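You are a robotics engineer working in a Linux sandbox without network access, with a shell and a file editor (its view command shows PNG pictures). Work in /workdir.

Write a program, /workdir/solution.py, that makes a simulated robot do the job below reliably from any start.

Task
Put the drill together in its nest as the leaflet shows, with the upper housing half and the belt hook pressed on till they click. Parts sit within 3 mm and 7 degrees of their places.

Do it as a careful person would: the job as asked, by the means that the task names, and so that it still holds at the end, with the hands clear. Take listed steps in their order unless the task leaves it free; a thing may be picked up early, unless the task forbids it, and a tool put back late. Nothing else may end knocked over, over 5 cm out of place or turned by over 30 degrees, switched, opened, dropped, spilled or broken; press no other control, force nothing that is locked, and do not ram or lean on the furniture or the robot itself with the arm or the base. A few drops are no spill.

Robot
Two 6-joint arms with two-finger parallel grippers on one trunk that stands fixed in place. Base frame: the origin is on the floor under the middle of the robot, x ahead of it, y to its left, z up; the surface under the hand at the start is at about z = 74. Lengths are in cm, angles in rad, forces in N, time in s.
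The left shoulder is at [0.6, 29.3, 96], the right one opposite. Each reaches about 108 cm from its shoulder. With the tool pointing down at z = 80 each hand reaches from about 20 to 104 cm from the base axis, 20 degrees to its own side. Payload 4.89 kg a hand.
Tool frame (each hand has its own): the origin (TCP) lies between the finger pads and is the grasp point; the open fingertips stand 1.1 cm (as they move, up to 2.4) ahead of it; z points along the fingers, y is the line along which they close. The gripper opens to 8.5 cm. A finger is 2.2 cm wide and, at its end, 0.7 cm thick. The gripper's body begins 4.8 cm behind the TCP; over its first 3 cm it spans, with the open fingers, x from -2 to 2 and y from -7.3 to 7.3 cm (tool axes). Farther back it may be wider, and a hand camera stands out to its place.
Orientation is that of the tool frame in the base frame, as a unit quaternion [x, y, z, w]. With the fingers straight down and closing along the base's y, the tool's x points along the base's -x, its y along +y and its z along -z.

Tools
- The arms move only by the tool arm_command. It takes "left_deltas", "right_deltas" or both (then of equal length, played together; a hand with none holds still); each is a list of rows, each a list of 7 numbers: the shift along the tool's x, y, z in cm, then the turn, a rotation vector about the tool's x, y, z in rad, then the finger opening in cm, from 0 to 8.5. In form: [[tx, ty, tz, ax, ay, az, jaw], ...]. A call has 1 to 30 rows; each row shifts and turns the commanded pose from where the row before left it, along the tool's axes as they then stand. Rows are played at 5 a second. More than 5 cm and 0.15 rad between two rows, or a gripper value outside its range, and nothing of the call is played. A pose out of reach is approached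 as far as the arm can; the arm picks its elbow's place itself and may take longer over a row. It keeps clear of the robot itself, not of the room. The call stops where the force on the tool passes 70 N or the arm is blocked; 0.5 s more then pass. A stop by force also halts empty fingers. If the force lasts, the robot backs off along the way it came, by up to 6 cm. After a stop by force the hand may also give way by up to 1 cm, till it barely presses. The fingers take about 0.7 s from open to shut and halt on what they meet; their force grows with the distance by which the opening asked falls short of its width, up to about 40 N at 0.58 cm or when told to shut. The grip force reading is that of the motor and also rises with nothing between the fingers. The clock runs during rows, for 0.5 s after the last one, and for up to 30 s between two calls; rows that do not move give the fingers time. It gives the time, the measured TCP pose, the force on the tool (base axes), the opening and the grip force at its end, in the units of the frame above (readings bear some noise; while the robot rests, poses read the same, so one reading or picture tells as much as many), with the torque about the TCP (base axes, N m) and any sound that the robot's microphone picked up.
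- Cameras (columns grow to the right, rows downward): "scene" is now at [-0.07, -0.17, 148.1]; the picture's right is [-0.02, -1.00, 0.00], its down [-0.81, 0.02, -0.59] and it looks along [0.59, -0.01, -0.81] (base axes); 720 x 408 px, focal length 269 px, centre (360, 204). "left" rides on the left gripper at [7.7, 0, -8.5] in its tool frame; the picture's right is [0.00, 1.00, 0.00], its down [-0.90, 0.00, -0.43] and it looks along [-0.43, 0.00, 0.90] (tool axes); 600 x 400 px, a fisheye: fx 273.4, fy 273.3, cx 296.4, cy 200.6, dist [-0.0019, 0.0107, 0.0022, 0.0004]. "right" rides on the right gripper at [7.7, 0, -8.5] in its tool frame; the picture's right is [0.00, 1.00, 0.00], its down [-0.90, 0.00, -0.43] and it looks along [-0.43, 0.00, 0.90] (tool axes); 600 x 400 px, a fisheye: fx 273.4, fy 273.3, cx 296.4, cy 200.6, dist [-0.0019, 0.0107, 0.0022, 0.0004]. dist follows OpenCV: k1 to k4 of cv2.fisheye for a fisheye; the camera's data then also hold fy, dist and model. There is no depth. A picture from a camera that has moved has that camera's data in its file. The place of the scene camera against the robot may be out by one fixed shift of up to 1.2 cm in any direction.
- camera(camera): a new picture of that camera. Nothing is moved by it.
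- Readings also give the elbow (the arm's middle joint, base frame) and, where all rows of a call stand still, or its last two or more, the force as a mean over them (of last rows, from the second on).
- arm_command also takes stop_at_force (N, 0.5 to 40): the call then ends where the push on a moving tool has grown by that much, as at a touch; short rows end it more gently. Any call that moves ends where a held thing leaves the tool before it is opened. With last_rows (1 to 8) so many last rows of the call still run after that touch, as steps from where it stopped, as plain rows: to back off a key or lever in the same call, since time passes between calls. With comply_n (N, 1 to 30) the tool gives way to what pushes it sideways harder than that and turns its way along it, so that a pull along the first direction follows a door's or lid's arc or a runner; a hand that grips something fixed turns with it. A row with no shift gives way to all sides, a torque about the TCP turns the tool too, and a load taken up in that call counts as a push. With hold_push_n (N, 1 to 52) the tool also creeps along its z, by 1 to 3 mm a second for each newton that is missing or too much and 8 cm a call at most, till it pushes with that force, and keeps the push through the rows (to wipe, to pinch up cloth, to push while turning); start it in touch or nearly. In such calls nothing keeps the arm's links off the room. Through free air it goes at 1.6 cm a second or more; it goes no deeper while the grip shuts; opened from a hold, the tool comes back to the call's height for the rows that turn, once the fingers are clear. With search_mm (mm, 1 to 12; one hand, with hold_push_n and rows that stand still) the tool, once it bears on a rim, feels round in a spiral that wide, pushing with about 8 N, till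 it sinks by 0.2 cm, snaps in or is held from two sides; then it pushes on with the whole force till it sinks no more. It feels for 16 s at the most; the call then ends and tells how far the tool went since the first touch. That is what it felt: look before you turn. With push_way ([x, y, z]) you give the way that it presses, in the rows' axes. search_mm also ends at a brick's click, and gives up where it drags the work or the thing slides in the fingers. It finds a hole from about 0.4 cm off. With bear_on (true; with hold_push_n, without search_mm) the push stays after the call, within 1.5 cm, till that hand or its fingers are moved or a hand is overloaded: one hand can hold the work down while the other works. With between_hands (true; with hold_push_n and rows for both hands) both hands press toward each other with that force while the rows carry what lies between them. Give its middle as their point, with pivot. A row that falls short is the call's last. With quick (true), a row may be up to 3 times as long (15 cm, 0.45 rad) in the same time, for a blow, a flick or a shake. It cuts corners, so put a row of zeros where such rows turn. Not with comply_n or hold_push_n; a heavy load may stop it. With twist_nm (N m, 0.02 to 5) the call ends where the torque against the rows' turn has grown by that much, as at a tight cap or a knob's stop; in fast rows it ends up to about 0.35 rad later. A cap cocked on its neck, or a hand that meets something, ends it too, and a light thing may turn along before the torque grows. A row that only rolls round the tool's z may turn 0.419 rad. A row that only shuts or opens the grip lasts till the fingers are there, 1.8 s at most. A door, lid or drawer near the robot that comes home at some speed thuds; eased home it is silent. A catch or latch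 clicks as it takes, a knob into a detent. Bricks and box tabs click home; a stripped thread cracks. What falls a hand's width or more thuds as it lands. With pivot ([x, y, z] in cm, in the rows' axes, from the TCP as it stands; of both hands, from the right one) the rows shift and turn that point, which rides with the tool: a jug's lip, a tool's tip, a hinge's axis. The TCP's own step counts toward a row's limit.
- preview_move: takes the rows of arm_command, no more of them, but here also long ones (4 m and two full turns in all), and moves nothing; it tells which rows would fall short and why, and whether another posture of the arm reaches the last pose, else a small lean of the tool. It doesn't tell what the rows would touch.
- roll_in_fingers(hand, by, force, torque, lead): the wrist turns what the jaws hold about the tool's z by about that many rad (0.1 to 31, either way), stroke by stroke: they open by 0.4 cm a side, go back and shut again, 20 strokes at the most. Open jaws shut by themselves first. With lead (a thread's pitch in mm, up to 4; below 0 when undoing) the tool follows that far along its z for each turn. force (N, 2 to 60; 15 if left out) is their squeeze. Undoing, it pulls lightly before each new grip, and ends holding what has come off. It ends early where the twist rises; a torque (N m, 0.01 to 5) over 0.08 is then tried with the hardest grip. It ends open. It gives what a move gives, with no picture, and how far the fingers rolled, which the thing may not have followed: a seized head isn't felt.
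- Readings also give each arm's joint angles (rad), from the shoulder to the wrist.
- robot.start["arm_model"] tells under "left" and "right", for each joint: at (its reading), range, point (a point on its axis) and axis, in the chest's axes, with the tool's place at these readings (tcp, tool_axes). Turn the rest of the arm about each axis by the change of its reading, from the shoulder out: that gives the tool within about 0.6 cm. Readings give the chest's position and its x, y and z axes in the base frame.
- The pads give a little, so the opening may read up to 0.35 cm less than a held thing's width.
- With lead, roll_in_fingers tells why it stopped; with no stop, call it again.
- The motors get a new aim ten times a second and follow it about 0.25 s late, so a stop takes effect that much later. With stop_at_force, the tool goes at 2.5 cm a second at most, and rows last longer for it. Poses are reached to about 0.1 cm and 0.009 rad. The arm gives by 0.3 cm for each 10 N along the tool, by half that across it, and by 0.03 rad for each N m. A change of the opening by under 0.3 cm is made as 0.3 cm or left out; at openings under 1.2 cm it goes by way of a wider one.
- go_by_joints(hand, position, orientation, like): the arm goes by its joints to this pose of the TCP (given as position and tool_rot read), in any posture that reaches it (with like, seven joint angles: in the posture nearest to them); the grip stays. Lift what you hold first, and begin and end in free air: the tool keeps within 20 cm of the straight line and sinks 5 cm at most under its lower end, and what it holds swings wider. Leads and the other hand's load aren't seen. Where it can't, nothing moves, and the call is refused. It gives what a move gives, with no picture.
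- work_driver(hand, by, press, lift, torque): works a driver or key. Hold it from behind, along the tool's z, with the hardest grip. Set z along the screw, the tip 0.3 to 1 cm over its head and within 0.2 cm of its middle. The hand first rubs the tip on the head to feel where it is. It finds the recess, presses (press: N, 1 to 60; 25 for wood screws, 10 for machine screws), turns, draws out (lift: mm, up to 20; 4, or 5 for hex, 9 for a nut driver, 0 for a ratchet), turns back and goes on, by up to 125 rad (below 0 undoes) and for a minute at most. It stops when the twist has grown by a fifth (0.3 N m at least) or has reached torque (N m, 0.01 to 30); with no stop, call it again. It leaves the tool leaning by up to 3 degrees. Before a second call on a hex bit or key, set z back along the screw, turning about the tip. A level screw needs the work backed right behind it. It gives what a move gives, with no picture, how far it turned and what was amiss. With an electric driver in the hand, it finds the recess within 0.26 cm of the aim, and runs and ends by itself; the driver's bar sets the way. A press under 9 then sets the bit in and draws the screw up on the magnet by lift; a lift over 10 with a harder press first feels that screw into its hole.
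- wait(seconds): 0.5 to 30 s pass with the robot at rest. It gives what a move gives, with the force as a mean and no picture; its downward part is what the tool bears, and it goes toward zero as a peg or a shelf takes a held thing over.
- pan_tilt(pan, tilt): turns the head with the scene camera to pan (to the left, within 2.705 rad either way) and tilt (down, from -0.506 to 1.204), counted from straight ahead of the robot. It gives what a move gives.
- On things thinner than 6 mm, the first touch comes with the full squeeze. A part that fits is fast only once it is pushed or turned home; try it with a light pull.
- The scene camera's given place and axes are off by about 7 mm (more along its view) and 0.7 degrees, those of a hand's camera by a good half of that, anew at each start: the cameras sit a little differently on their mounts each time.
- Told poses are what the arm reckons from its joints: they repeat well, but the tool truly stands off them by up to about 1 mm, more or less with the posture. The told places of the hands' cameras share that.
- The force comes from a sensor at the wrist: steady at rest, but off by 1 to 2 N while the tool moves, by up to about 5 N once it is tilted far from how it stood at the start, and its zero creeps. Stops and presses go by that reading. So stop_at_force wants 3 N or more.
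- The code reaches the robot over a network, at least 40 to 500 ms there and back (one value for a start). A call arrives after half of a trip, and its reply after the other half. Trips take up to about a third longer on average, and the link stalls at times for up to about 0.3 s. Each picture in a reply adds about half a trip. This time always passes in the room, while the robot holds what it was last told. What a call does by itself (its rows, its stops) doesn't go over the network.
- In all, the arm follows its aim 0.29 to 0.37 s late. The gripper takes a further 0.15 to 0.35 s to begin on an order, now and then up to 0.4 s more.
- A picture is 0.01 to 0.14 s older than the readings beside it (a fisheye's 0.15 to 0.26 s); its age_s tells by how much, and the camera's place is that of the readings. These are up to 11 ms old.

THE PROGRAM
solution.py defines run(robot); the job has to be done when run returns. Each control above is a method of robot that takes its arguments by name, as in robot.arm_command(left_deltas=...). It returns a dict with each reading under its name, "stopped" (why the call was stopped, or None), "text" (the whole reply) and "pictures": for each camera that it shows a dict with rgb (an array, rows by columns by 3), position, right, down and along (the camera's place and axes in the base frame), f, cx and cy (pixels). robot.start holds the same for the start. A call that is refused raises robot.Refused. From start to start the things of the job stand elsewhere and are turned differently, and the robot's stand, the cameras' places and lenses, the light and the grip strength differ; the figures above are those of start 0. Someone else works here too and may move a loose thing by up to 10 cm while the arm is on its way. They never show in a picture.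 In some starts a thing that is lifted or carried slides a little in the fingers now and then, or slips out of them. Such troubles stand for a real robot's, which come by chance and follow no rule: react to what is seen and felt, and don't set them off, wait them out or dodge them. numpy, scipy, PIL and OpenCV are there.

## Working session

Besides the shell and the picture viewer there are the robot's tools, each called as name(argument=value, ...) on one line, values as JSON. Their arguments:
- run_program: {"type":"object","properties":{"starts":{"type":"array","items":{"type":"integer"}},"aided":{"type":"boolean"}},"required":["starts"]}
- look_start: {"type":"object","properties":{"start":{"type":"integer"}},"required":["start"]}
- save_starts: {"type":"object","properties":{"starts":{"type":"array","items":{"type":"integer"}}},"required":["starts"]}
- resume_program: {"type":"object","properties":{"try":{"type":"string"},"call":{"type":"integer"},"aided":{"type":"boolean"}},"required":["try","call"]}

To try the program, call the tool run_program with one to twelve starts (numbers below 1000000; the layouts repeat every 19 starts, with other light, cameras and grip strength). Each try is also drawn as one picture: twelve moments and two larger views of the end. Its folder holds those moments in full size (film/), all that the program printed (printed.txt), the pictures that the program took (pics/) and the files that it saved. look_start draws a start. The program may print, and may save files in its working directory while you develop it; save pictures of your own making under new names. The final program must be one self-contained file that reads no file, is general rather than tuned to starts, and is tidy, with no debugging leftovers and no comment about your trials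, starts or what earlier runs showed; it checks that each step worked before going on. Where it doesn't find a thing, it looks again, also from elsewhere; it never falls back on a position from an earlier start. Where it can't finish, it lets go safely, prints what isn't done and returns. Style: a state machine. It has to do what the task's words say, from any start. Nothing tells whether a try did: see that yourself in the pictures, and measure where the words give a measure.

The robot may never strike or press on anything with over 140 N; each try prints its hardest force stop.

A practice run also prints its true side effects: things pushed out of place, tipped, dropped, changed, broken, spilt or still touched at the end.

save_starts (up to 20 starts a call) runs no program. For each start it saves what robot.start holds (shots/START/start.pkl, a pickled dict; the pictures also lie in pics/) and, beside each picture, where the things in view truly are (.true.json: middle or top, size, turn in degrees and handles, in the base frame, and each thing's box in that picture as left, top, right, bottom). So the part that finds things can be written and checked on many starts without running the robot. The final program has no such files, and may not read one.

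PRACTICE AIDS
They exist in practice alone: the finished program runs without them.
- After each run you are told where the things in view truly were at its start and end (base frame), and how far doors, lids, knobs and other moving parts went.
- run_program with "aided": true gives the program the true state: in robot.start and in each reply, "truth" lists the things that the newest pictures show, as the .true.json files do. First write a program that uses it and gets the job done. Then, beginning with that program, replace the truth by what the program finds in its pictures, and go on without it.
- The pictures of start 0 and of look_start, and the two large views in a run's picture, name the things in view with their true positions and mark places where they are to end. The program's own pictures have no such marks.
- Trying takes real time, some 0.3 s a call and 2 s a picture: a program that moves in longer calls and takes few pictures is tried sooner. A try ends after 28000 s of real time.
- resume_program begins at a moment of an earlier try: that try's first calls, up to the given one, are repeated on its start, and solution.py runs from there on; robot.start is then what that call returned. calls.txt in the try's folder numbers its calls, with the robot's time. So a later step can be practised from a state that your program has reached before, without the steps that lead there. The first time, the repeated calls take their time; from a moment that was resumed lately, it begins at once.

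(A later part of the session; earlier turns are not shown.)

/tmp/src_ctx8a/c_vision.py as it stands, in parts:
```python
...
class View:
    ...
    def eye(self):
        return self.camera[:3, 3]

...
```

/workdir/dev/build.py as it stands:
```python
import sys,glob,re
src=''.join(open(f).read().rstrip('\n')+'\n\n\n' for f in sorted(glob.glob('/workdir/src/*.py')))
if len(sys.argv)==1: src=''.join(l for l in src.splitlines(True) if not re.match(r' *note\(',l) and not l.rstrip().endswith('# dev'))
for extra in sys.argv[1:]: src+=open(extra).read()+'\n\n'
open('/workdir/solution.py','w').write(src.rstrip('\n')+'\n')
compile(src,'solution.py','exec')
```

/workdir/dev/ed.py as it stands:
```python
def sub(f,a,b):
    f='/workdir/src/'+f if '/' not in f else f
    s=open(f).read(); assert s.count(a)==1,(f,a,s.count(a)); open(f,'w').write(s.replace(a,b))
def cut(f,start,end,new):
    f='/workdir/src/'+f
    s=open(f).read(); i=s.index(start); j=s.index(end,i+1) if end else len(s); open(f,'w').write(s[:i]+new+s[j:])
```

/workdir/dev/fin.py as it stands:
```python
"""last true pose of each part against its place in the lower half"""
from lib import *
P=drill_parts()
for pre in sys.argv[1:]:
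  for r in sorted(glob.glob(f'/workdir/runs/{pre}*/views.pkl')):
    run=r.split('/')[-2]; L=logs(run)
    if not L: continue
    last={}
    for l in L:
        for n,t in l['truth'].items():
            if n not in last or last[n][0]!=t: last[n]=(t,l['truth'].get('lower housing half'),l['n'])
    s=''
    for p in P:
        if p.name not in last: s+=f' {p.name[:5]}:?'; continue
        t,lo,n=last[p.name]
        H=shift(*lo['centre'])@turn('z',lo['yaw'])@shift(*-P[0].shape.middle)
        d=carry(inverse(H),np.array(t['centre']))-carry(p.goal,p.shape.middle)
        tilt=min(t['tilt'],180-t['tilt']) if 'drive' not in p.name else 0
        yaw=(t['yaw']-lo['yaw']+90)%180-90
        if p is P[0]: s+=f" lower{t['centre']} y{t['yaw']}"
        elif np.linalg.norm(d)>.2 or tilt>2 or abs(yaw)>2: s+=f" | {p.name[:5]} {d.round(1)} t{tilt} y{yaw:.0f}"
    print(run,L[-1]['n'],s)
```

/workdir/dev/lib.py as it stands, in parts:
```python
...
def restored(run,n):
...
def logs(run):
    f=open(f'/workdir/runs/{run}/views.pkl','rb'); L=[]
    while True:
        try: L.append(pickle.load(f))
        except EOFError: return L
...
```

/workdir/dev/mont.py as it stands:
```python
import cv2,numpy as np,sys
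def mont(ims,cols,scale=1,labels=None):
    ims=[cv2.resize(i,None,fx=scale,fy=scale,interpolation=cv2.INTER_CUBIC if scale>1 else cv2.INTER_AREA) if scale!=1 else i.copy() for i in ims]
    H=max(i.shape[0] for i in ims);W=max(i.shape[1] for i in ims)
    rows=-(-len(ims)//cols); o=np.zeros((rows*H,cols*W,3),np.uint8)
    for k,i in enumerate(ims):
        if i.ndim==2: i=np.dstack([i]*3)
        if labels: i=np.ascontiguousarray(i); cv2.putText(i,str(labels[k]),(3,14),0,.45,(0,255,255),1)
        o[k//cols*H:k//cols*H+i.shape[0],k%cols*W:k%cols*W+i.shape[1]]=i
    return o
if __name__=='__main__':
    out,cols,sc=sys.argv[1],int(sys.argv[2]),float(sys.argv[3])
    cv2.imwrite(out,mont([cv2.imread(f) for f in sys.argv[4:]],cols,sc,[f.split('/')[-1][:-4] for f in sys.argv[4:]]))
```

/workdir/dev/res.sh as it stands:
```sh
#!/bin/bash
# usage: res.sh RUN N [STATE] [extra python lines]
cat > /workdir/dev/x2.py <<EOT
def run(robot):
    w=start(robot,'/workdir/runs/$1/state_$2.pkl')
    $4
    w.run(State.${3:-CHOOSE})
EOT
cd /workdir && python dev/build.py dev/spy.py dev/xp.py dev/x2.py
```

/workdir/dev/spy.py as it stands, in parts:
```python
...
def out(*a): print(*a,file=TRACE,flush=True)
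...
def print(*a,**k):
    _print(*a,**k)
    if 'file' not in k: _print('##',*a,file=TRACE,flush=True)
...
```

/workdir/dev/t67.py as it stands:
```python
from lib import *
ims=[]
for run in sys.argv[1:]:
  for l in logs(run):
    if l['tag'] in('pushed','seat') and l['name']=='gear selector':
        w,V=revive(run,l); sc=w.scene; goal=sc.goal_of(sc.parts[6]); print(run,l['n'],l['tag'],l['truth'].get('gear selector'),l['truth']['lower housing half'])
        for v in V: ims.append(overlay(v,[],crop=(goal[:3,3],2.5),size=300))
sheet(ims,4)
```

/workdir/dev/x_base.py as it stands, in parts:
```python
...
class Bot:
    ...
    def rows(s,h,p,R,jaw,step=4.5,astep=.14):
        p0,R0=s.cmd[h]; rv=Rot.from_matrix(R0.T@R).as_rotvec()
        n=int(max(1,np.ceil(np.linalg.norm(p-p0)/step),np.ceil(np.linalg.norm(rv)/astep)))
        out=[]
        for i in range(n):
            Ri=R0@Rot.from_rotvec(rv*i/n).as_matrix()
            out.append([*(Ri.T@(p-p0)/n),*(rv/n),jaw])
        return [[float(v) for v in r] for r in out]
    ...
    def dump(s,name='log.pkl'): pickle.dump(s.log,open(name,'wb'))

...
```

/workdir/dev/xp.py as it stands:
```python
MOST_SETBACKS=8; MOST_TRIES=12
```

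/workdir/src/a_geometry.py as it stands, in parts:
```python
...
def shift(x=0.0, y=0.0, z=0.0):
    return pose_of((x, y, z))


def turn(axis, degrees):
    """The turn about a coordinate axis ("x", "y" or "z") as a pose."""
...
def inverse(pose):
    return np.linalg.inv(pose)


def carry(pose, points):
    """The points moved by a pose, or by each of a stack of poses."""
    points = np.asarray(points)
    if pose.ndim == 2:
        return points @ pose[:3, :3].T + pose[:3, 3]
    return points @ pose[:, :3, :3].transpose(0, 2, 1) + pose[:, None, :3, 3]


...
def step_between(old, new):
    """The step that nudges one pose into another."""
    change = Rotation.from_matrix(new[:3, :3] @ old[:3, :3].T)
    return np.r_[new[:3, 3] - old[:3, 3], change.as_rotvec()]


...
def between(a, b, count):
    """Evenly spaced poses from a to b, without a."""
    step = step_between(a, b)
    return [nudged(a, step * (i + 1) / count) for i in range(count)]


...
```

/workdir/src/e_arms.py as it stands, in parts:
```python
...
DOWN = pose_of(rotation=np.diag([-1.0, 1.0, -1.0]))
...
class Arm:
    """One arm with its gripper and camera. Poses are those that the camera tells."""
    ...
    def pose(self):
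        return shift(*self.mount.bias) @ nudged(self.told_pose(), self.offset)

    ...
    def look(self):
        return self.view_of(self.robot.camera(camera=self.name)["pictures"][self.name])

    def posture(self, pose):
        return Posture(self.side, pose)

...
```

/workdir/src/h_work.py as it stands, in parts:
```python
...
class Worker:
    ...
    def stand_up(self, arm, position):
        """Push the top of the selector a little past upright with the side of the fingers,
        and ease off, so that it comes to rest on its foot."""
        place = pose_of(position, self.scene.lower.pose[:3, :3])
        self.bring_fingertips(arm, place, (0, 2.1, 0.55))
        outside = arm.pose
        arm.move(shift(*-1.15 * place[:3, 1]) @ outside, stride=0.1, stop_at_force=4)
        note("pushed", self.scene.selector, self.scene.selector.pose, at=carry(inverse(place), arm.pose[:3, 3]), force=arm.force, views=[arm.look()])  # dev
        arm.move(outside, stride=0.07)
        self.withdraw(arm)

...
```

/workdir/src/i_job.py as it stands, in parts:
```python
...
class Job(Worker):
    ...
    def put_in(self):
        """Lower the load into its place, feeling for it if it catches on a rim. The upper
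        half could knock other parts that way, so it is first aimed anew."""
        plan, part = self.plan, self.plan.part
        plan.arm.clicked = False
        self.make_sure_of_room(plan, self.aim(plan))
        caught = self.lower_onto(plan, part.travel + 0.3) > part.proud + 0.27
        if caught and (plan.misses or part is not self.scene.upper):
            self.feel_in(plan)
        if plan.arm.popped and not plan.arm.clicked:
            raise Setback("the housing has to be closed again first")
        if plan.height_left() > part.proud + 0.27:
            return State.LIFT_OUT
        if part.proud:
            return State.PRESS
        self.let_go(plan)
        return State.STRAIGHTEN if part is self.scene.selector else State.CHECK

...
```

View /workdir/v/a.png

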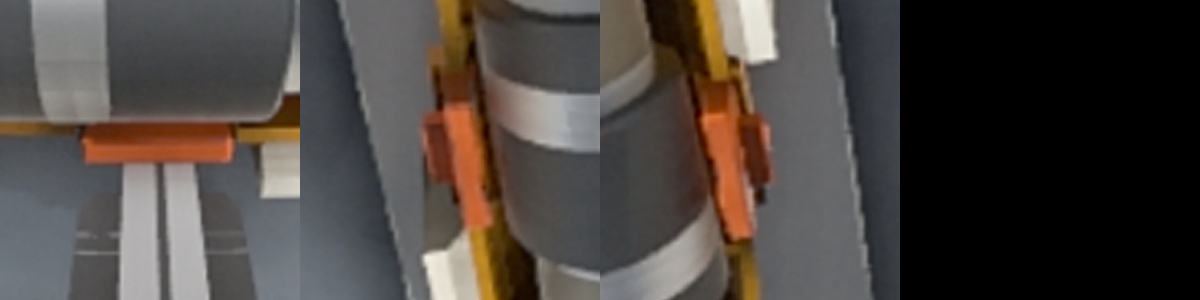

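```bash
cd /workdir; python - <<'EOF'
import sys; sys.path.insert(0,'dev')
from ed import *
sub('i_job.py','''        """Lower the load into its place, feeling for it if it catches on a rim. The upper
        half could knock other parts that way, so it is first aimed anew."""''','''        """Lower the load into its place, feeling for it if it catches on a rim. That way the upper
        half could knock other parts, and the selector rock the housing, so they are first aimed anew."""''')
sub('i_job.py','''if caught and (plan.misses or part is not self.scene.upper):''','''if caught and (plan.misses or part not in (self.scene.upper, self.scene.selector)):''')
sub('h_work.py','''at=carry(inverse(place), arm.pose[:3, 3]), force=arm.force, views=[arm.look()])  # dev''','''at=carry(inverse(place), arm.pose[:3, 3]), force=arm.force, views=[arm.look()])  # dev''')
EOF
dev/res.sh 036_start203 377 STRAIGHTEN "Job.choose=lambda s: State.DONE; w.arms[1].look(); out(w.robot.T.get('gear selector'))"
```

```text
(no output)
```

resume_program(try="036_start203", call=377, aided=true)

```text
start 203: the program ran to its end; ended at 882 s after 16 calls; force stops 0; side effects: none; picture: runs/038_start203/film.png
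truly, at the start (base frame, cm): lower housing half middle [64.4, 18.0, 76.3], turned -90.0 degrees; drive unit middle [64.5, -15.3, 77.3], turned -36.0 degrees; speed trigger middle [78.8, 2.2, 75.3], turned -84.0 degrees; motor controller middle [52.2, -12.1, 75.4], turned 99.0 degrees; terminal block middle [60.0, -45.6, 76.0], turned -82.0 degrees; lamp module middle [68.3, -2.8, 75.7], turned -124.0 degrees; gear selector middle [41.2, -37.0, 74.9], turned 177.0 degrees; reversing bar middle [56.5, -43.5, 77.4], turned -90.0 degrees; upper housing half middle [48.6, 37.9, 76.3], turned 138.0 degrees; belt hook middle [42.8, 11.3, 74.7], turned 143.0 degrees; leaflet middle [94.0, -11.3, 87.3], turned -97.0 degrees
truly, at the end (base frame, cm): lower housing half middle [65.0, -1.4, 77.1], turned -90.0 degrees; drive unit middle [71.8, -6.6, 78.8], turned -90.0 degrees; speed trigger middle [66.6, -1.7, 78.8], turned -91.0 degrees; motor controller middle [62.3, 0.3, 78.9], turned 90.0 degrees; terminal block middle [56.3, -0.7, 78.8], turned 90.0 degrees; lamp module middle [56.6, -4.2, 78.8], turned -91.0 degrees; gear selector middle [74.8, -3.3, 78.8], turned -91.0 degrees; reversing bar middle [56.5, -43.5, 77.4], turned -90.0 degrees; upper housing half middle [48.6, 37.9, 76.3], turned 138.0 degrees; belt hook middle [42.8, 11.3, 74.7], turned 143.0 degrees
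reversing bar: not in place yet
Not done: reversing bar, upper housing half, belt hook.
```

```bash
cd /workdir; cat runs/038_start203/trace.txt | cut -c1-220; python dev/build.py dev/spy.py dev/xp.py
```

```text
{'name': 'gear selector', 'centre': [74.9, -3.3, 78.8], 'size': [2.4, 0.9, 1.8], 'yaw': -91.0, 'tilt': 8, 'foot_top_z': [77.8, 79.7]}
385 pushed gear at=[-0.05  0.88  2.94] force=[ 0.4  0.9 -0.2] | e-t[ 0.27 -0.2   0.08] t3
393 seat reversi off=[ 42.58 -12.27  -1.46] angle=0.28 q=0.00 q2=0.60 | e-t[-0.07 -0.12 -0.05] t0
## reversing bar: not in place yet
## Not done: reversing bar, upper housing half, belt hook.
PROF RSS 154 look=[1, 2, 1, 1] straighten=[0, 18, 8, 1] check=[0, 11, 5, 2]
```

run_program(starts=[205,206,207,208,209], aided=true)

```text
start 205: the program ran to its end; ended at 1261 s after 472 calls; force stops 0; side effects: none; picture: runs/039_start205/film.png
truly, at the start (base frame, cm): lower housing half middle [62.1, 17.4, 75.9], turned 90.0 degrees; drive unit middle [64.8, -15.6, 76.9], turned 32.0 degrees; speed trigger middle [50.5, -20.1, 75.5], turned 100.0 degrees; motor controller middle [45.7, -3.5, 75.0], turned -28.0 degrees; terminal block middle [49.9, -44.6, 74.6], turned 139.0 degrees; lamp module middle [65.4, -2.3, 75.7], turned 35.0 degrees; gear selector middle [67.5, -30.8, 75.5], turned 120.0 degrees; reversing bar middle [51.5, -38.5, 77.4], turned -90.0 degrees; upper housing half middle [69.3, 37.8, 76.3], turned -99.0 degrees; belt hook middle [47.9, 28.5, 74.7], turned 152.0 degrees; leaflet middle [89.0, 0.7, 87.3], turned -86.0 degrees
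truly, at the end (base frame, cm): lower housing half middle [60.0, 3.7, 77.1], turned -90.0 degrees; drive unit middle [66.8, -1.6, 78.7], turned -90.0 degrees; speed trigger middle [61.7, 3.3, 78.8], turned -91.0 degrees; terminal block middle [51.3, 4.3, 78.8], turned -90.0 degrees; reversing bar middle [63.9, 4.0, 78.8], turned -90.0 degrees; upper housing half middle [59.9, 3.7, 81.2], turned -90.0 degrees; belt hook middle [53.2, 3.7, 83.5], turned -90.0 degrees
lower housing half: in place
drive unit: in place
speed trigger: in place
motor controller: in place
terminal block: in place
lamp module: in place
gear selector: not in place yet
TAKE: the fingers did not close on the gear selector
reversing bar: in place
upper housing half: in place
belt hook: in place
The drill is put together.

start 206: the program ran to its end; ended at 942 s after 410 calls; force stops 0; side effects: none; picture: runs/039_start206/film.png
truly, at the start (base frame, cm): lower housing half middle [51.0, 29.2, 75.9], turned 23.0 degrees; drive unit middle [52.5, -4.0, 76.6], turned 156.0 degrees; speed trigger middle [71.6, -23.8, 75.3], turned 9.0 degrees; motor controller middle [53.8, -34.4, 74.9], turned 169.0 degrees; terminal block middle [74.1, -2.6, 76.2], turned 168.0 degrees; lamp module middle [69.6, 0.9, 75.7], turned 116.0 degrees; gear selector middle [59.1, -45.5, 74.9], turned -141.0 degrees; reversing bar middle [61.5, -38.5, 77.4], turned -90.0 degrees; upper housing half middle [76.7, 44.6, 76.3], turned 102.0 degrees; belt hook middle [55.5, 10.0, 74.7], turned 159.0 degrees
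truly, at the end (base frame, cm): lower housing half middle [70.0, 3.7, 77.1], turned -90.0 degrees; drive unit middle [76.8, -1.8, 78.8], turned -90.0 degrees; speed trigger middle [71.7, 3.2, 78.8], turned -90.0 degrees; terminal block middle [61.3, 4.3, 78.8], turned 89.0 degrees; reversing bar middle [73.9, 4.0, 78.8], turned -90.0 degrees; upper housing half middle [69.9, 3.7, 81.2], turned -90.0 degrees; belt hook middle [63.2, 3.7, 83.5], turned -90.0 degrees
lower housing half: in place
drive unit: in place
speed trigger: in place
motor controller: in place
terminal block: in place
lamp module: in place
TAKE: the gear selector did not come up
gear selector: in place
reversing bar: in place
upper housing half: in place
belt hook: in place
The drill is put together.

start 207: the program ran to its end; ended at 805 s after 338 calls; force stops 0; side effects: none; picture: runs/039_start207/film.png
truly, at the start (base frame, cm): lower housing half middle [45.4, 19.9, 75.9], turned 132.0 degrees; drive unit middle [46.9, -21.2, 76.5], turned -105.0 degrees; speed trigger middle [66.6, -42.4, 74.9], turned 58.0 degrees; motor controller middle [79.4, 13.5, 74.9], turned -139.0 degrees; terminal block middle [58.9, -36.7, 76.0], turned -176.0 degrees; lamp module middle [77.1, -37.3, 74.9], turned -162.0 degrees; gear selector middle [51.7, 1.0, 74.5], turned 82.0 degrees; reversing bar middle [56.5, -33.5, 77.4], turned -90.0 degrees; upper housing half middle [73.2, 43.9, 76.3], turned 60.0 degrees; belt hook middle [49.6, 42.3, 74.7], turned -170.0 degrees
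truly, at the end (base frame, cm): lower housing half middle [64.9, 8.8, 77.1], turned -90.0 degrees; drive unit middle [71.8, 3.6, 78.7], turned -90.0 degrees; speed trigger middle [66.6, 8.4, 78.8], turned -90.0 degrees; motor controller middle [62.2, 10.5, 78.9], turned -90.0 degrees; terminal block middle [56.2, 9.4, 78.8], turned -90.0 degrees; lamp module middle [56.5, 5.8, 78.8], turned -91.0 degrees; gear selector middle [48.8, 10.6, 74.5], turned 87.0 degrees; reversing bar middle [56.5, -33.5, 77.4], turned -90.0 degrees; upper housing half middle [73.2, 43.9, 76.3], turned 60.0 degrees; belt hook middle [49.6, 42.3, 74.7], turned -170.0 degrees
lower housing half: in place
drive unit: in place
speed trigger: in place
motor controller: in place
terminal block: in place
lamp module: in place
TAKE: the fingers did not close on the gear selector
TAKE: the fingers did not get down to the gear selector
TAKE: the fingers did not get down to the gear selector
TAKE: the fingers did not get down to the gear selector
TAKE: the fingers did not get down to the gear selector
TAKE: the fingers did not get down to the gear selector
TAKE: the fingers did not get down to the gear selector
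TAKE: the fingers did not get down to the gear selector
Not done: gear selector, reversing bar, upper housing half, belt hook.

start 208: the program ran to its end; ended at 761 s after 351 calls; force stops 0; side effects: none; picture: runs/039_start208/film.png
truly, at the start (base frame, cm): lower housing half middle [54.4, 13.2, 76.1], turned -109.0 degrees; drive unit middle [62.3, -51.6, 76.5], turned -168.0 degrees; speed trigger middle [65.9, -24.5, 75.1], turned -176.0 degrees; motor controller middle [79.9, -42.2, 74.9], turned -168.0 degrees; terminal block middle [46.4, -36.4, 75.4], turned -140.0 degrees; lamp module middle [47.0, 0.8, 74.9], turned 51.0 degrees; gear selector middle [57.7, -20.2, 75.5], turned 37.0 degrees; reversing bar middle [56.5, -43.5, 77.4], turned -90.0 degrees; upper housing half middle [63.8, 42.4, 76.3], turned 45.0 degrees; belt hook middle [70.4, 10.2, 74.7], turned -22.0 degrees
truly, at the end (base frame, cm): lower housing half middle [65.0, -1.2, 77.1], turned -90.0 degrees; drive unit middle [71.8, -6.5, 78.7], turned -90.0 degrees; speed trigger middle [66.7, -1.6, 78.8], turned -90.0 degrees; terminal block middle [56.2, -0.6, 78.8], turned -90.0 degrees; reversing bar middle [68.9, -0.8, 78.8], turned -90.0 degrees; upper housing half middle [64.9, -1.2, 81.1], turned -90.0 degrees; belt hook middle [58.2, -1.1, 83.5], turned -91.0 degrees
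lower housing half: in place
drive unit: in place
speed trigger: in place
motor controller: in place
terminal block: in place
lamp module: in place
gear selector: in place
reversing bar: in place
upper housing half: in place
belt hook: in place
The drill is put together.

start 209: the program ran to its end; ended at 959 s after 382 calls; force stops 0; side effects: none; picture: runs/039_start209/film.png
truly, at the start (base frame, cm): lower housing half middle [59.4, 13.0, 76.3], turned -90.0 degrees; drive unit middle [49.8, -16.3, 77.2], turned -21.0 degrees; speed trigger middle [62.7, -53.9, 74.9], turned -33.0 degrees; motor controller middle [43.0, -45.5, 74.9], turned 87.0 degrees; terminal block middle [45.0, -38.0, 75.4], turned -113.0 degrees; lamp module middle [65.2, -15.5, 75.7], turned 62.0 degrees; gear selector middle [62.1, -34.9, 74.9], turned -101.0 degrees; reversing bar middle [51.5, -48.5, 77.4], turned -90.0 degrees; upper housing half middle [57.6, 33.5, 76.3], turned -169.0 degrees; belt hook middle [43.9, 22.6, 74.7], turned -178.0 degrees; leaflet middle [89.6, -16.1, 87.3], turned -94.0 degrees
truly, at the end (base frame, cm): lower housing half middle [60.0, -6.2, 77.1], turned -90.0 degrees; drive unit middle [66.8, -11.5, 78.7], turned -90.0 degrees; speed trigger middle [61.7, -6.6, 78.8], turned -90.0 degrees; terminal block middle [51.2, -5.6, 78.8], turned -90.0 degrees; reversing bar middle [64.0, -5.8, 78.8], turned -90.0 degrees; upper housing half middle [59.9, -6.2, 81.1], turned -90.0 degrees; belt hook middle [53.2, -6.2, 83.5], turned -90.0 degrees
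TAKE: the fingers did not close on the lamp module
lower housing half: in place
drive unit: in place
speed trigger: in place
motor controller: in place
terminal block: in place
lamp module: in place
gear selector: in place
reversing bar: in place
upper housing half: in place
belt hook: in place
The drill is put together.
```

```bash
cd /workdir/dev; export OMP_NUM_THREADS=1 OPENBLAS_NUM_THREADS=1; python t67.py 038_start203 >/dev/null; python -c "
from lib import *
print(logs('038_start203')[-1]['truth']['gear selector'])"; python fin.py 039; cd ..; dev/tr.sh 039 150 | grep -v "survey\|pressed\|in hand drive"; grep -h "pushed gear\|seat gear" runs/039*/trace.txt | cut -c1-130
```

```text
{'name': 'gear selector', 'centre': [74.8, -3.3, 78.8], 'size': [2.4, 0.9, 1.8], 'yaw': -91.0, 'tilt': 0, 'foot_top_z': [77.9, 79.7]}
039_start205 471  lower[60.0, 3.7, 77.1] y-90.0 | drive [ 0.2 -0.2 -0.1] t0 y0 | gear  [ 0.1 -0.2 -0.1] t0 y0
039_start206 409  lower[70.0, 3.7, 77.1] y-90.0 | drive [ 0.4 -0.2 -0. ] t0 y0
039_start207 327  lower[64.9, 8.8, 77.1] y-90.0 | gear  [ -3.6 -26.1  -4.4] t90 y-3 | rever [-46.7  23.4  -0.3] t0 y-42 | upper [ -0.8 -36.7  -3.6] t0 y-72 | belt  [ 13.8 -11.5  -7.6] t0 y58
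039_start208 350  lower[65.0, -1.2, 77.1] y-90.0 | drive [ 0.2 -0.2 -0.1] t0 y0 | belt  [-0.1 -0.1 -0. ] t0 y-1
039_start209 381  lower[60.0, -6.2, 77.1] y-90.0 | drive [ 0.2 -0.2 -0.1] t0 y0
039_start205
 41 in hand lamp moved=[-0.   -0.   -0.29] turned=[-0.  0.  0.] quality=0.30 | e-t[0.09 0.02 0.16] t1
 46 touch lamp left=0.22 stopped=True force=[ 0.1 -1.2  0.5]
 89 in hand lower moved=[-0.03  0.01  0.15] turned=[0.2 0.  0. ] quality=0.70 | e-t[ 0.06 -0.16 -0.06] t4
343 pushed gear at=[0.05 0.84 2.94] force=[ 1.7 -0.1 -0.8] | e-t[ 0.34  0.   -0.1 ] t14
351 seat gear off=[-0.01 -0.2   0.14] angle=14.19 q=0.32 q2=0.55 | e-t[ 0.18 -0.03  0.04] t14
## gear selector: not in place yet
355 measure gear quality=0.48 edges=0.24 share=1.00 | e-t[0.21 0.08 0.26] t14
## TAKE: the fingers did not close on the gear selector
394 touch reversi left=1.89 stopped=True force=[ 0.1  0.2 -0.1]
395 search reversi off=[-0.09 -0.18 -0.04] 
407 seat drive off=[-0.2  -0.02  0.04] angle=0.52 q=0.51 q2=0.51 | e-t[ 0.03  0.18 -0.01] t11
462 touch belt left=0.34 stopped=True force=[ 2.3  0.4 -0.8]
## The drill is put together.
039_start206
 38 in hand lamp moved=[-0.    0.    0.18] turned=[-0.  0.  0.] quality=0.47 | e-t[ 0.16 -0.   -0.05] t0
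 92 touch lower left=-0.26 stopped=True force=[0.1 0.3 0.7]
100 seat lower off=[0.19 0.03 0.06] angle=1.43 q=0.81 q2=0.81 | e-t[ 0.06  0.04 -0.01] t1
   STOP 255 stopped in row 5 (right hand): the held thing left the tool
## TAKE: the gear selector did not come up
299 pushed gear at=[0.05 0.9  2.96] force=[-0.1 -1.1  0.2] | e-t[ 0.18  0.05 -0.09] t7
394 in hand belt moved=[ 0.04 -0.    0.19] turned=[-0.   6.1 -0. ] quality=0.66 | e-t[0.09 0.03 0.08] t6
399 touch belt left=0.27 stopped=True force=[-0.1 -0.3  1.4]
## The drill is put together.
039_start207
## TAKE: the fingers did not close on the gear selector
208 measure gear quality=-0.33 edges=0.08 share=0.99 | e-t[ 4.51 -9.3   0.96] t90
## TAKE: the fingers did not get down to the gear selector
## TAKE: the fingers did not get down to the gear selector
## TAKE: the fingers did not get down to the gear selector
## TAKE: the fingers did not get down to the gear selector
## TAKE: the fingers did not get down to the gear selector
## TAKE: the fingers did not get down to the gear selector
## TAKE: the fingers did not get down to the gear selector
## Not done: gear selector, reversing bar, upper housing half, belt hook.
039_start208
231 pushed gear at=[0.01 0.96 3.01] force=[ 0.7 -0.3  0.4] | e-t[ 0.1   0.01 -0.05] t5
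279 relook upper distance=0.14 angle=0.15 quality=-0.43 share=1.00 | e-t[-4.17  8.47  0.07] t0
305 in hand upper moved=[ 0.   -0.01  0.19] turned=[-0.1  1.5  0.3] quality=0.67 | e-t[-0.11  0.14 -0.15] t0
## The drill is put together.
039_start209
## TAKE: the fingers did not close on the lamp module
 48 measure lamp quality=0.01 edges=0.09 share=0.05 | e-t[ 7.85 -5.38 -0.23] t0
 75 in hand lamp moved=[ 0.   -0.   -0.16] turned=[-0.  0.  0.] quality=0.52 | e-t[ 0.08 -0.06  0.14] t0
278 pushed gear at=[0.05 0.91 2.94] force=[ 0.8 -0.1 -0.5] | e-t[ 0.19 -0.05 -0.  ] t8
371 touch belt left=0.27 stopped=True force=[0.8 0.  1.4]
## The drill is put together.
343 pushed gear at=[0.05 0.84 2.94] force=[ 1.7 -0.1 -0.8] | e-t[ 0.34  0.   -0.1 ] t14
351 seat gear off=[-0.01 -0.2   0.14] angle=14.19 q=0.32 q2=0.55 | e-t[ 0.18 -0.03  0.04] t14
407 seat gear off=[-0.   -0.02 -0.  ] angle=0.30 q=0.61 q2=0.61 | e-t[ 0.07 -0.08 -0.  ] t0
299 pushed gear at=[0.05 0.9  2.96] force=[-0.1 -1.1  0.2] | e-t[ 0.18  0.05 -0.09] t7
307 seat gear off=[-0.01  0.01 -0.04] angle=1.21 q=0.65 q2=0.65 | e-t[ 0.11  0.05 -0.03] t0
341 seat gear off=[ 0.01 -0.03 -0.01] angle=0.19 q=0.70 q2=0.70 | e-t[ 0.05 -0.05 -0.01] t0
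231 pushed gear at=[0.01 0.96 3.01] force=[ 0.7 -0.3  0.4] | e-t[ 0.1   0.01 -0.05] t5
239 seat gear off=[-0.04 -0.05 -0.01] angle=0.28 q=0.38 q2=0.38 | e-t[-0.06  0.06 -0.01] t0
272 seat gear off=[ 0.01 -0.04  0.03] angle=0.43 q=0.66 q2=0.66 | e-t[-0.06  0.01  0.02] t0
291 seat gear off=[-0.   -0.02  0.03] angle=0.44 q=0.73 q2=0.73 | e-t[-0.05  0.07  0.03] t0
278 pushed gear at=[0.05 0.91 2.94] force=[ 0.8 -0.1 -0.5] | e-t[ 0.19 -0.05 -0.  ] t8
286 seat gear off=[ 0.   -0.03 -0.01] angle=0.31 q=0.55 q2=0.55 | e-t[ 0.06 -0.08 -0.01] t0
320 seat gear off=[-0.01 -0.03 -0.02] angle=0.31 q=0.74 q2=0.74 | e-t[ 0.04 -0.07 -0.02] t0
```

```bash
cd /workdir; grep -n "" runs/039_start207/trace.txt | sed -n '/seat lamp/,$p' | cut -c1-200 | head -50; grep "" runs/039_start205/trace.txt | sed -n '/pushed gear/,/choose reversi/p' | cut -c1-200; grep "" runs/039_start206/trace.txt | sed -n '/choose gear/,/pushed gear/p' | cut -c1-200
```

```text
74:189 seat lamp off=[ 0.01 -0.03  0.01] angle=0.75 q=0.65 q2=0.65 | e-t[0.   0.02 0.01] t0
75:## lamp module: in place
76:189 choose gear
77:193 measure gear quality=1.07 edges=0.68 share=1.00 | e-t[ 0.06  0.01 -0.05] t90
78:195 relook gear distance=0.10 angle=0.24 quality=0.86 share=1.00 | e-t[ 0.15 -0.04 -0.05] t90
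79:199 grasp gear miss=[-0.02  0.03 -0.01] width=1.44 want=2.35 force=0.00
80:## TAKE: the fingers did not close on the gear selector
81:202 choose gear
82:208 measure gear quality=-0.33 edges=0.08 share=0.99 | e-t[ 4.51 -9.3   0.96] t90
83:208 choose gear
84:217 measure gear quality=1.08 edges=0.70 share=1.00 | e-t[ 0.02 -0.13 -0.05] t90
85:217 choose gear
86:221 measure gear quality=1.11 edges=0.72 share=1.00 | e-t[ 0.03 -0.11 -0.05] t90
87:223 relook gear distance=0.12 angle=0.12 quality=1.06 share=1.00 | e-t[ 0.14 -0.12 -0.05] t90
88:   NEW 225 {'left hand out of reach, approached as far as the arm can': "row 3 (row 3: the arm would meet the robot's body; short by 0.9 cm and 0.0 rad)"}
89:   NEW 226 {'left hand out of reach, approached as far as the arm can': "row 1 (row 1: the arm would meet the robot's body; short by 2.7 cm and 0.0 rad)"}
90:   NEW 227 {'left hand out of reach, approached as far as the arm can': "row 1 (row 1: the arm would meet the robot's body; short by 2.7 cm and 0.0 rad)"}
91:   NEW 228 {'left hand out of reach, approached as far as the arm can': "row 1 (row 1: the arm would meet the robot's body; short by 2.7 cm and 0.0 rad)"}
92:   NEW 229 {'left hand out of reach, approached as far as the arm can': "row 1 (row 1: the arm would meet the robot's body; short by 2.7 cm and 0.0 rad)"}
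93:## TAKE: the fingers did not get down to the gear selector
94:233 choose gear
95:238 measure gear quality=1.11 edges=0.72 share=1.00 | e-t[ 0.04 -0.1  -0.04] t90
96:240 relook gear distance=0.12 angle=0.57 quality=1.10 share=1.00 | e-t[ 0.16 -0.12 -0.04] t90
97:   NEW 242 {'left hand out of reach, approached as far as the arm can': "row 3 (row 3: the arm would meet the robot's body; short by 0.8 cm and 0.0 rad)"}
98:   NEW 243 {'left hand out of reach, approached as far as the arm can': "row 1 (row 1: the arm would meet the robot's body; short by 2.5 cm and 0.0 rad)"}
99:   NEW 244 {'left hand out of reach, approached as far as the arm can': "row 1 (row 1: the arm would meet the robot's body; short by 2.5 cm and 0.0 rad)"}
100:   NEW 245 {'left hand out of reach, approached as far as the arm can': "row 1 (row 1: the arm would meet the robot's body; short by 2.5 cm and 0.0 rad)"}
101:   NEW 246 {'left hand out of reach, approached as far as the arm can': "row 1 (row 1: the arm would meet the robot's body; short by 2.5 cm and 0.0 rad)"}
102:   NEW 247 {'left hand out of reach, approached as far as the arm can': "row 1 (row 1: the arm would meet the robot's body; short by 2.5 cm and 0.0 rad)"}
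103:## TAKE: the fingers did not get down to the gear selector
104:251 choose gear
105:256 measure gear quality=1.07 edges=0.68 share=1.00 | e-t[ 0.04 -0.12 -0.05] t90
106:259 relook gear distance=0.13 angle=0.14 quality=1.12 share=1.00 | e-t[ 0.17 -0.15 -0.05] t90
107:   NEW 261 {'left hand out of reach, approached as far as the arm can': "row 3 (row 3: the arm would meet the robot's body; short by 0.9 cm and 0.0 rad)"}
108:   NEW 262 {'left hand out of reach, approached as far as the arm can': "row 1 (row 1: the arm would meet the robot's body; short by 2.8 cm and 0.0 rad)"}
109:   NEW 263 {'left hand out of reach, approached as far as the arm can': "row 1 (row 1: the arm would meet the robot's body; short by 2.8 cm and 0.0 rad)"}
110:   NEW 264 {'left hand out of reach, approached as far as the arm can': "row 1 (row 1: the arm would meet the robot's body; short by 2.8 cm and 0.0 rad)"}
111:## TAKE: the fingers did not get down to the gear selector
112:268 choose gear
113:273 measure gear quality=1.10 edges=0.72 share=1.00 | e-t[ 0.01 -0.11 -0.05] t90
114:275 relook gear distance=0.19 angle=0.19 quality=1.10 share=1.00 | e-t[ 0.18 -0.17 -0.05] t90
115:   NEW 277 {'left hand out of reach, approached as far as the arm can': "row 3 (row 3: the arm would meet the robot's body; short by 0.9 cm and 0.0 rad)"}
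116:   NEW 278 {'left hand out of reach, approached as far as the arm can': "row 1 (row 1: the arm would meet the robot's body; short by 2.8 cm and 0.0 rad)"}
117:   NEW 279 {'left hand out of reach, approached as far as the arm can': "row 1 (row 1: the arm would meet the robot's body; short by 2.8 cm and 0.0 rad)"}
118:   NEW 280 {'left hand out of reach, approached as far as the arm can': "row 1 (row 1: the arm would meet the robot's body; short by 2.8 cm and 0.0 rad)"}
119:   NEW 281 {'left hand out of reach, approached as far as the arm can': "row 1 (row 1: the arm would meet the robot's body; short by 2.8 cm and 0.0 rad)"}
120:   NEW 282 {'left hand out of reach, approached as far as the arm can': "row 1 (row 1: the arm would meet the robot's body; short by 2.8 cm and 0.0 rad)"}
121:## TAKE: the fingers did not get down to the gear selector
122:286 choose gear
123:291 measure gear quality=1.08 edges=0.69 share=1.00 | e-t[ 0.01 -0.11 -0.05] t90
343 pushed gear at=[0.05 0.84 2.94] force=[ 1.7 -0.1 -0.8] | e-t[ 0.34  0.   -0.1 ] t14
351 seat gear off=[-0.01 -0.2   0.14] angle=14.19 q=0.32 q2=0.55 | e-t[ 0.18 -0.03  0.04] t14
## gear selector: not in place yet
351 choose gear
355 measure gear quality=0.48 edges=0.24 share=1.00 | e-t[0.21 0.08 0.26] t14
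357 relook gear distance=0.20 angle=0.72 quality=0.56 share=0.25 | e-t[ 0.12 -0.1   0.26] t14
364 grasp gear miss=[-0.03  0.02 -0.13] width=1.52 want=2.35 force=3.70
## TAKE: the fingers did not close on the gear selector
367 choose gear
372 measure gear quality=0.63 edges=0.42 share=0.89 | e-t[ 0.08 -0.02  0.12] t0
372 choose reversi
239 choose gear
244 measure gear quality=0.98 edges=0.62 share=1.00 | e-t[ 0.11  0.01 -0.05] t0
246 relook gear distance=0.03 angle=0.01 quality=1.07 share=1.00 | e-t[ 0.09 -0.01 -0.05] t0
253 grasp gear miss=[-0.03 -0.03  0.04] width=2.40 want=2.35 force=24.70
   STOP 255 stopped in row 5 (right hand): the held thing left the tool; the commanded pose is now the measured one
## TAKE: the gear selector did not come up
258 choose gear
267 measure gear quality=0.99 edges=0.64 share=1.00 | e-t[ 0.07  0.06 -0.05] t0
267 choose gear
271 measure gear quality=0.98 edges=0.62 share=1.00 | e-t[ 0.09  0.05 -0.05] t0
273 relook gear distance=0.02 angle=0.14 quality=1.09 share=1.00 | e-t[ 0.08  0.04 -0.05] t0
279 grasp gear miss=[-0.01 -0.   -0.03] width=2.40 want=2.35 force=25.50
283 in hand gear moved=[-0.    0.    0.08] turned=[ 0. -0. -0.] quality=0.73 | e-t[ 0.12 -0.02 -0.05] t0
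283 base lower moved=[ 0.02 -0.   -0.  ] | e-t[ 0.01  0.05 -0.07] t0
287 entry gear miss=[0.02 0.06 0.02]
288 touch gear left=-0.09 stopped=True force=[-1.3 -0.6  1.7]
299 pushed gear at=[0.05 0.9  2.96] force=[-0.1 -1.1  0.2] | e-t[ 0.18  0.05 -0.09] t7
```

```bash
cd /workdir/dev; export OMP_NUM_THREADS=1 OPENBLAS_NUM_THREADS=1; python - <<'EOF'
from lib import *
w=restored('039_start207',233); p=w.plan; arm=p.arm
tool=p.part.pose@p.grip.pose
for nm,t in(('tool',tool),('before',tool@shift(z=-2.5)),('above',shift(z=1.5)@tool@shift(z=-2.5)),('target',p.target@p.grip.pose)):
    P=arm.posture(t); print(nm,arm.name,t[:3,3],'z',t[:3,2],'x',t[:3,0],'joints',P.joints.tolist(),'bend',P.bend,'roll',P.roll,'pan',P.pan)
w=restored('039_start207',202); p=w.plan; print(p.arm.name,p.grip.width,p.opening,p.grip.pose,p.grip.pinch,(p.part.pose@p.grip.pose), carry(p.part.pose,p.grip.tips)[:,2])
w=restored('039_start205',367); p=w.plan; print(p.arm.name,p.grip.width,p.opening,p.grip.pose,p.grip.pinch)
EOF
grep -h "out of reach" ../runs/0[23]*/trace.txt | cut -c1-150 | sed 's/NEW [0-9]*//' | sort | uniq -c | sort -rn | head; grep -l "out of reach" ../runs/0[23]*/trace.txt; ls *.py; ls ../runs/039_start207/film
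```

```text
tool left [46.93 10.57 76.33] z [ 0.86 -0.04 -0.51] x [ 0.51 -0.02  0.86] joints [[26.097424804011894, 11.530747175618432, 88.60652810625959], [21.414883512259827, 14.815986236733298, 80.40402779463896], [28.708967562185276, 25.21244418512241, 80.40402779463896]] bend 133.7144205246015 roll -162.1274710577044 pan -35.053237982777546
before left [44.78 10.67 77.6 ] z [ 0.86 -0.04 -0.51] x [ 0.51 -0.02  0.86] joints [[23.94527705138971, 11.629763690818375, 89.87477720663418], [19.310537545177972, 15.134560530860107, 81.73625222852147], [26.97068234782425, 25.26432763590705, 81.73625222852147]] bend 136.5781421895855 roll -160.78883324052754 pan -37.09662521227074
above left [44.78 10.67 79.1 ] z [ 0.86 -0.04 -0.51] x [ 0.51 -0.02  0.86] joints [[23.94527705138971, 11.629763690818375, 91.37477720663418], [19.310537545177972, 15.134560530860107, 83.23625222852147], [26.97068234782425, 25.26432763590705, 83.23625222852147]] bend 137.60207330609074 roll -160.78883324052754 pan -37.09662521227074
target left [45.8   1.93 76.98] z [ 0.45 -0.   -0.89] x [-0.89  0.   -0.45] joints [[34.81725195867577, 1.9294457241842458, 98.53791899999499], [27.54995187405264, 7.715210244582048, 94.83504465776649], [35.4601517510821, 17.650940610561342, 94.83504465776649]] bend 124.37448680320097 roll 35.350480025538914 pan -38.524584706571694
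right 2.35 3.95 [[ 0.   -1.    0.    0.  ]
 [-0.87  0.    0.5  -1.86]
 [-0.5   0.   -0.87  2.03]
 [ 0.    0.    0.    1.  ]] [ 0.   -0.24  0.51] [[ 0.49 -0.14  0.86 49.82]
 [-0.07 -0.99 -0.12  1.24]
 [ 0.87 -0.   -0.49 76.3 ]
 [ 0.    0.    0.    1.  ]] [74.17 74.15 76.08 76.06]
left 2.35 3.95 [[ 0.   -1.    0.    0.  ]
 [-1.    0.    0.    0.77]
 [-0.    0.   -1.    2.82]
 [ 0.    0.    0.    1.  ]] [ 0.   -0.16  0.62]
      9     {'left hand out of reach, approached as far as the arm can': "row 1 (row 1: the arm would meet the robot's body; short by 2.7 cm and 0.0 ra
      8     {'left hand out of reach, approached as far as the arm can': "row 1 (row 1: the arm would meet the robot's body; short by 2.8 cm and 0.0 ra
      5     {'left hand out of reach, approached as far as the arm can': "row 3 (row 3: the arm would meet the robot's body; short by 0.9 cm and 0.0 ra
      5     {'left hand out of reach, approached as far as the arm can': "row 1 (row 1: the arm would meet the robot's body; short by 2.8 cm and 0.017 
      5     {'left hand out of reach, approached as far as the arm can': "row 1 (row 1: the arm would meet the robot's body; short by 2.5 cm and 0.0 ra
      3     {'left hand out of reach, approached as far as the arm can': "row 1 (row 1: the arm would meet the robot's body; short by 3.0 cm and 0.0 ra
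      1     {'right hand out of reach, approached as far as the arm can': "row 18 (row 18: the arm would meet the robot's body; short by 0.1 cm and 0.0
      1     {'left hand out of reach, approached as far as the arm can': "row 3 (row 3: the arm would meet the robot's body; short by 0.8 cm and 0.0 ra
      1     {'left hand out of reach, approached as far as the arm can': "row 2 (row 2: the arm would meet the robot's body; short by 0.5 cm and 0.0 ra
../runs/039_start205/trace.txt
../runs/039_start207/trace.txt
ba.py
build.py
cal.py
col.py
e1.py
e2.py
e20.py
e3.py
e4.py
e5.py
e6.py
e7.py
ed.py
fin.py
geo.py
lib.py
m_ctl.py
m_drive.py
m_fing.py
m_hook.py
m_house.py
m_nest.py
m_small.py
m_upper.py
meas.py
mont.py
spy.py
survey.py
sweep.py
t1.py
t10.py
t11.py
t12.py
t13.py
t14.py
t15.py
t16.py
t17.py
t18.py
t19.py
t2.py
t20.py
t21.py
t22.py
t23.py
t24.py
t25.py
t3.py
t30.py
t31.py
t32.py
t33.py
t34.py
t35.py
t36.py
t37.py
t38.py
t39.py
t4.py
t40.py
t41.py
t42.py
t43.py
t44.py
t45.py
t46.py
t47.py
t48.py
t49.py
t5.py
t50.py
t51.py
t6.py
t60.py
t61.py
t62.py
t63.py
t64.py
t65.py
t66.py
t67.py
t7.py
t8.py
t9.py
tclose.py
tfind.py
tfix.py
tplan.py
x1.py
x2.py
x3.py
x_base.py
xp.py
00_0s.png
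01_28s.png
02_81s.png
03_121s.png
04_150s.png
05_188s.png
06_236s.png
07_304s.png
08_382s.png
09_528s.png
10_667s.png
11_805s.png
```

View /workdir/runs/039_start207/film.png

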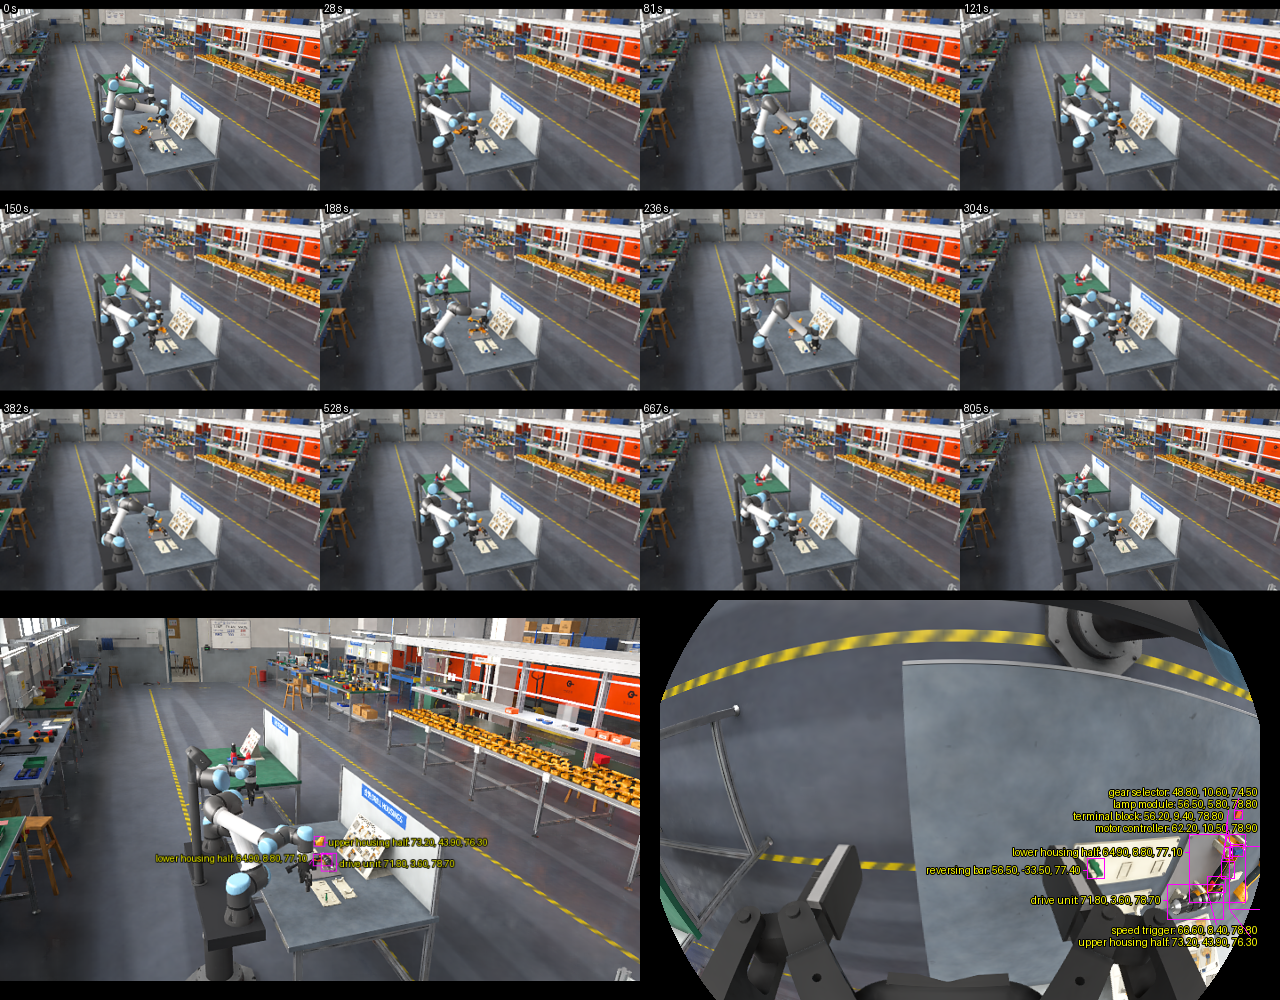

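```bash
cd /workdir; cat > dev/e21.py <<'EOF'
import pickle
def run(robot):
    R=dict(robot.start); rng=np.random.default_rng(1); out=[]
    for name in('left','right'):
        arm=Arm(robot,name,R); here=arm.pose; n=0
        while n<450:
            lean=rng.uniform(0,66); way=rng.uniform(0,360) if rng.random()<.4 else rng.normal(0,40)
            pose=shift(rng.uniform(30,62),rng.uniform(-45,65)*arm.side,rng.uniform(75,88))@turn('z',way)@turn('y',-lean)@turn('z',rng.uniform(0,360))@DOWN
            P=arm.posture(pose)
            if not P.possible or P.joints[:,0].min()>32: continue
            up=shift(z=14)@pose; rows=[];p=here
            for q in between(here,up,4)+between(up,pose,4):
                rows.append([float(v) for v in step_between(np.eye(4),inverse(p)@q)]+[4.0]); p=q
            try: r=robot.preview_move(**{name+'_deltas':rows})
            except robot.Refused as e: r={'text':'refused '+str(e)}
            out.append((name,pose,r['text'][:900])); n+=1
    pickle.dump(out,open('prev.pkl','wb')); print(len(out)); print(out[0][2])
EOF
python dev/build.py dev/e21.py
```

```text
(no output)
```

run_program(starts=[207], aided=true)

```text
start 207: the program ran to its end; ended at 232 s after 900 calls; force stops 0; side effects: none; picture: runs/040_start207/film.png
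truly, at the start (base frame, cm): lower housing half middle [45.4, 19.9, 75.9], turned 132.0 degrees; drive unit middle [46.9, -21.2, 76.5], turned -105.0 degrees; speed trigger middle [66.6, -42.4, 74.9], turned 58.0 degrees; motor controller middle [79.4, 13.5, 74.9], turned -139.0 degrees; terminal block middle [58.9, -36.7, 76.0], turned -176.0 degrees; lamp module middle [77.1, -37.3, 74.9], turned -162.0 degrees; gear selector middle [51.7, 1.0, 74.5], turned 82.0 degrees; reversing bar middle [56.5, -33.5, 77.4], turned -90.0 degrees; upper housing half middle [73.2, 43.9, 76.3], turned 60.0 degrees; belt hook middle [49.6, 42.3, 74.7], turned -170.0 degrees
truly, at the end (base frame, cm): lower housing half middle [45.4, 19.9, 75.9], turned 132.0 degrees; drive unit middle [46.9, -21.2, 76.5], turned -105.0 degrees; speed trigger middle [66.6, -42.4, 74.9], turned 58.0 degrees; motor controller middle [79.4, 13.5, 74.9], turned -139.0 degrees; terminal block middle [58.9, -36.7, 76.0], turned -176.0 degrees; lamp module middle [77.1, -37.3, 74.9], turned -162.0 degrees; gear selector middle [51.7, 1.0, 74.5], turned 82.0 degrees; reversing bar middle [56.5, -33.5, 77.4], turned -90.0 degrees; upper housing half middle [73.2, 43.9, 76.3], turned 60.0 degrees; belt hook middle [49.6, 42.3, 74.7], turned -170.0 degrees
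900
every row is in reach
```

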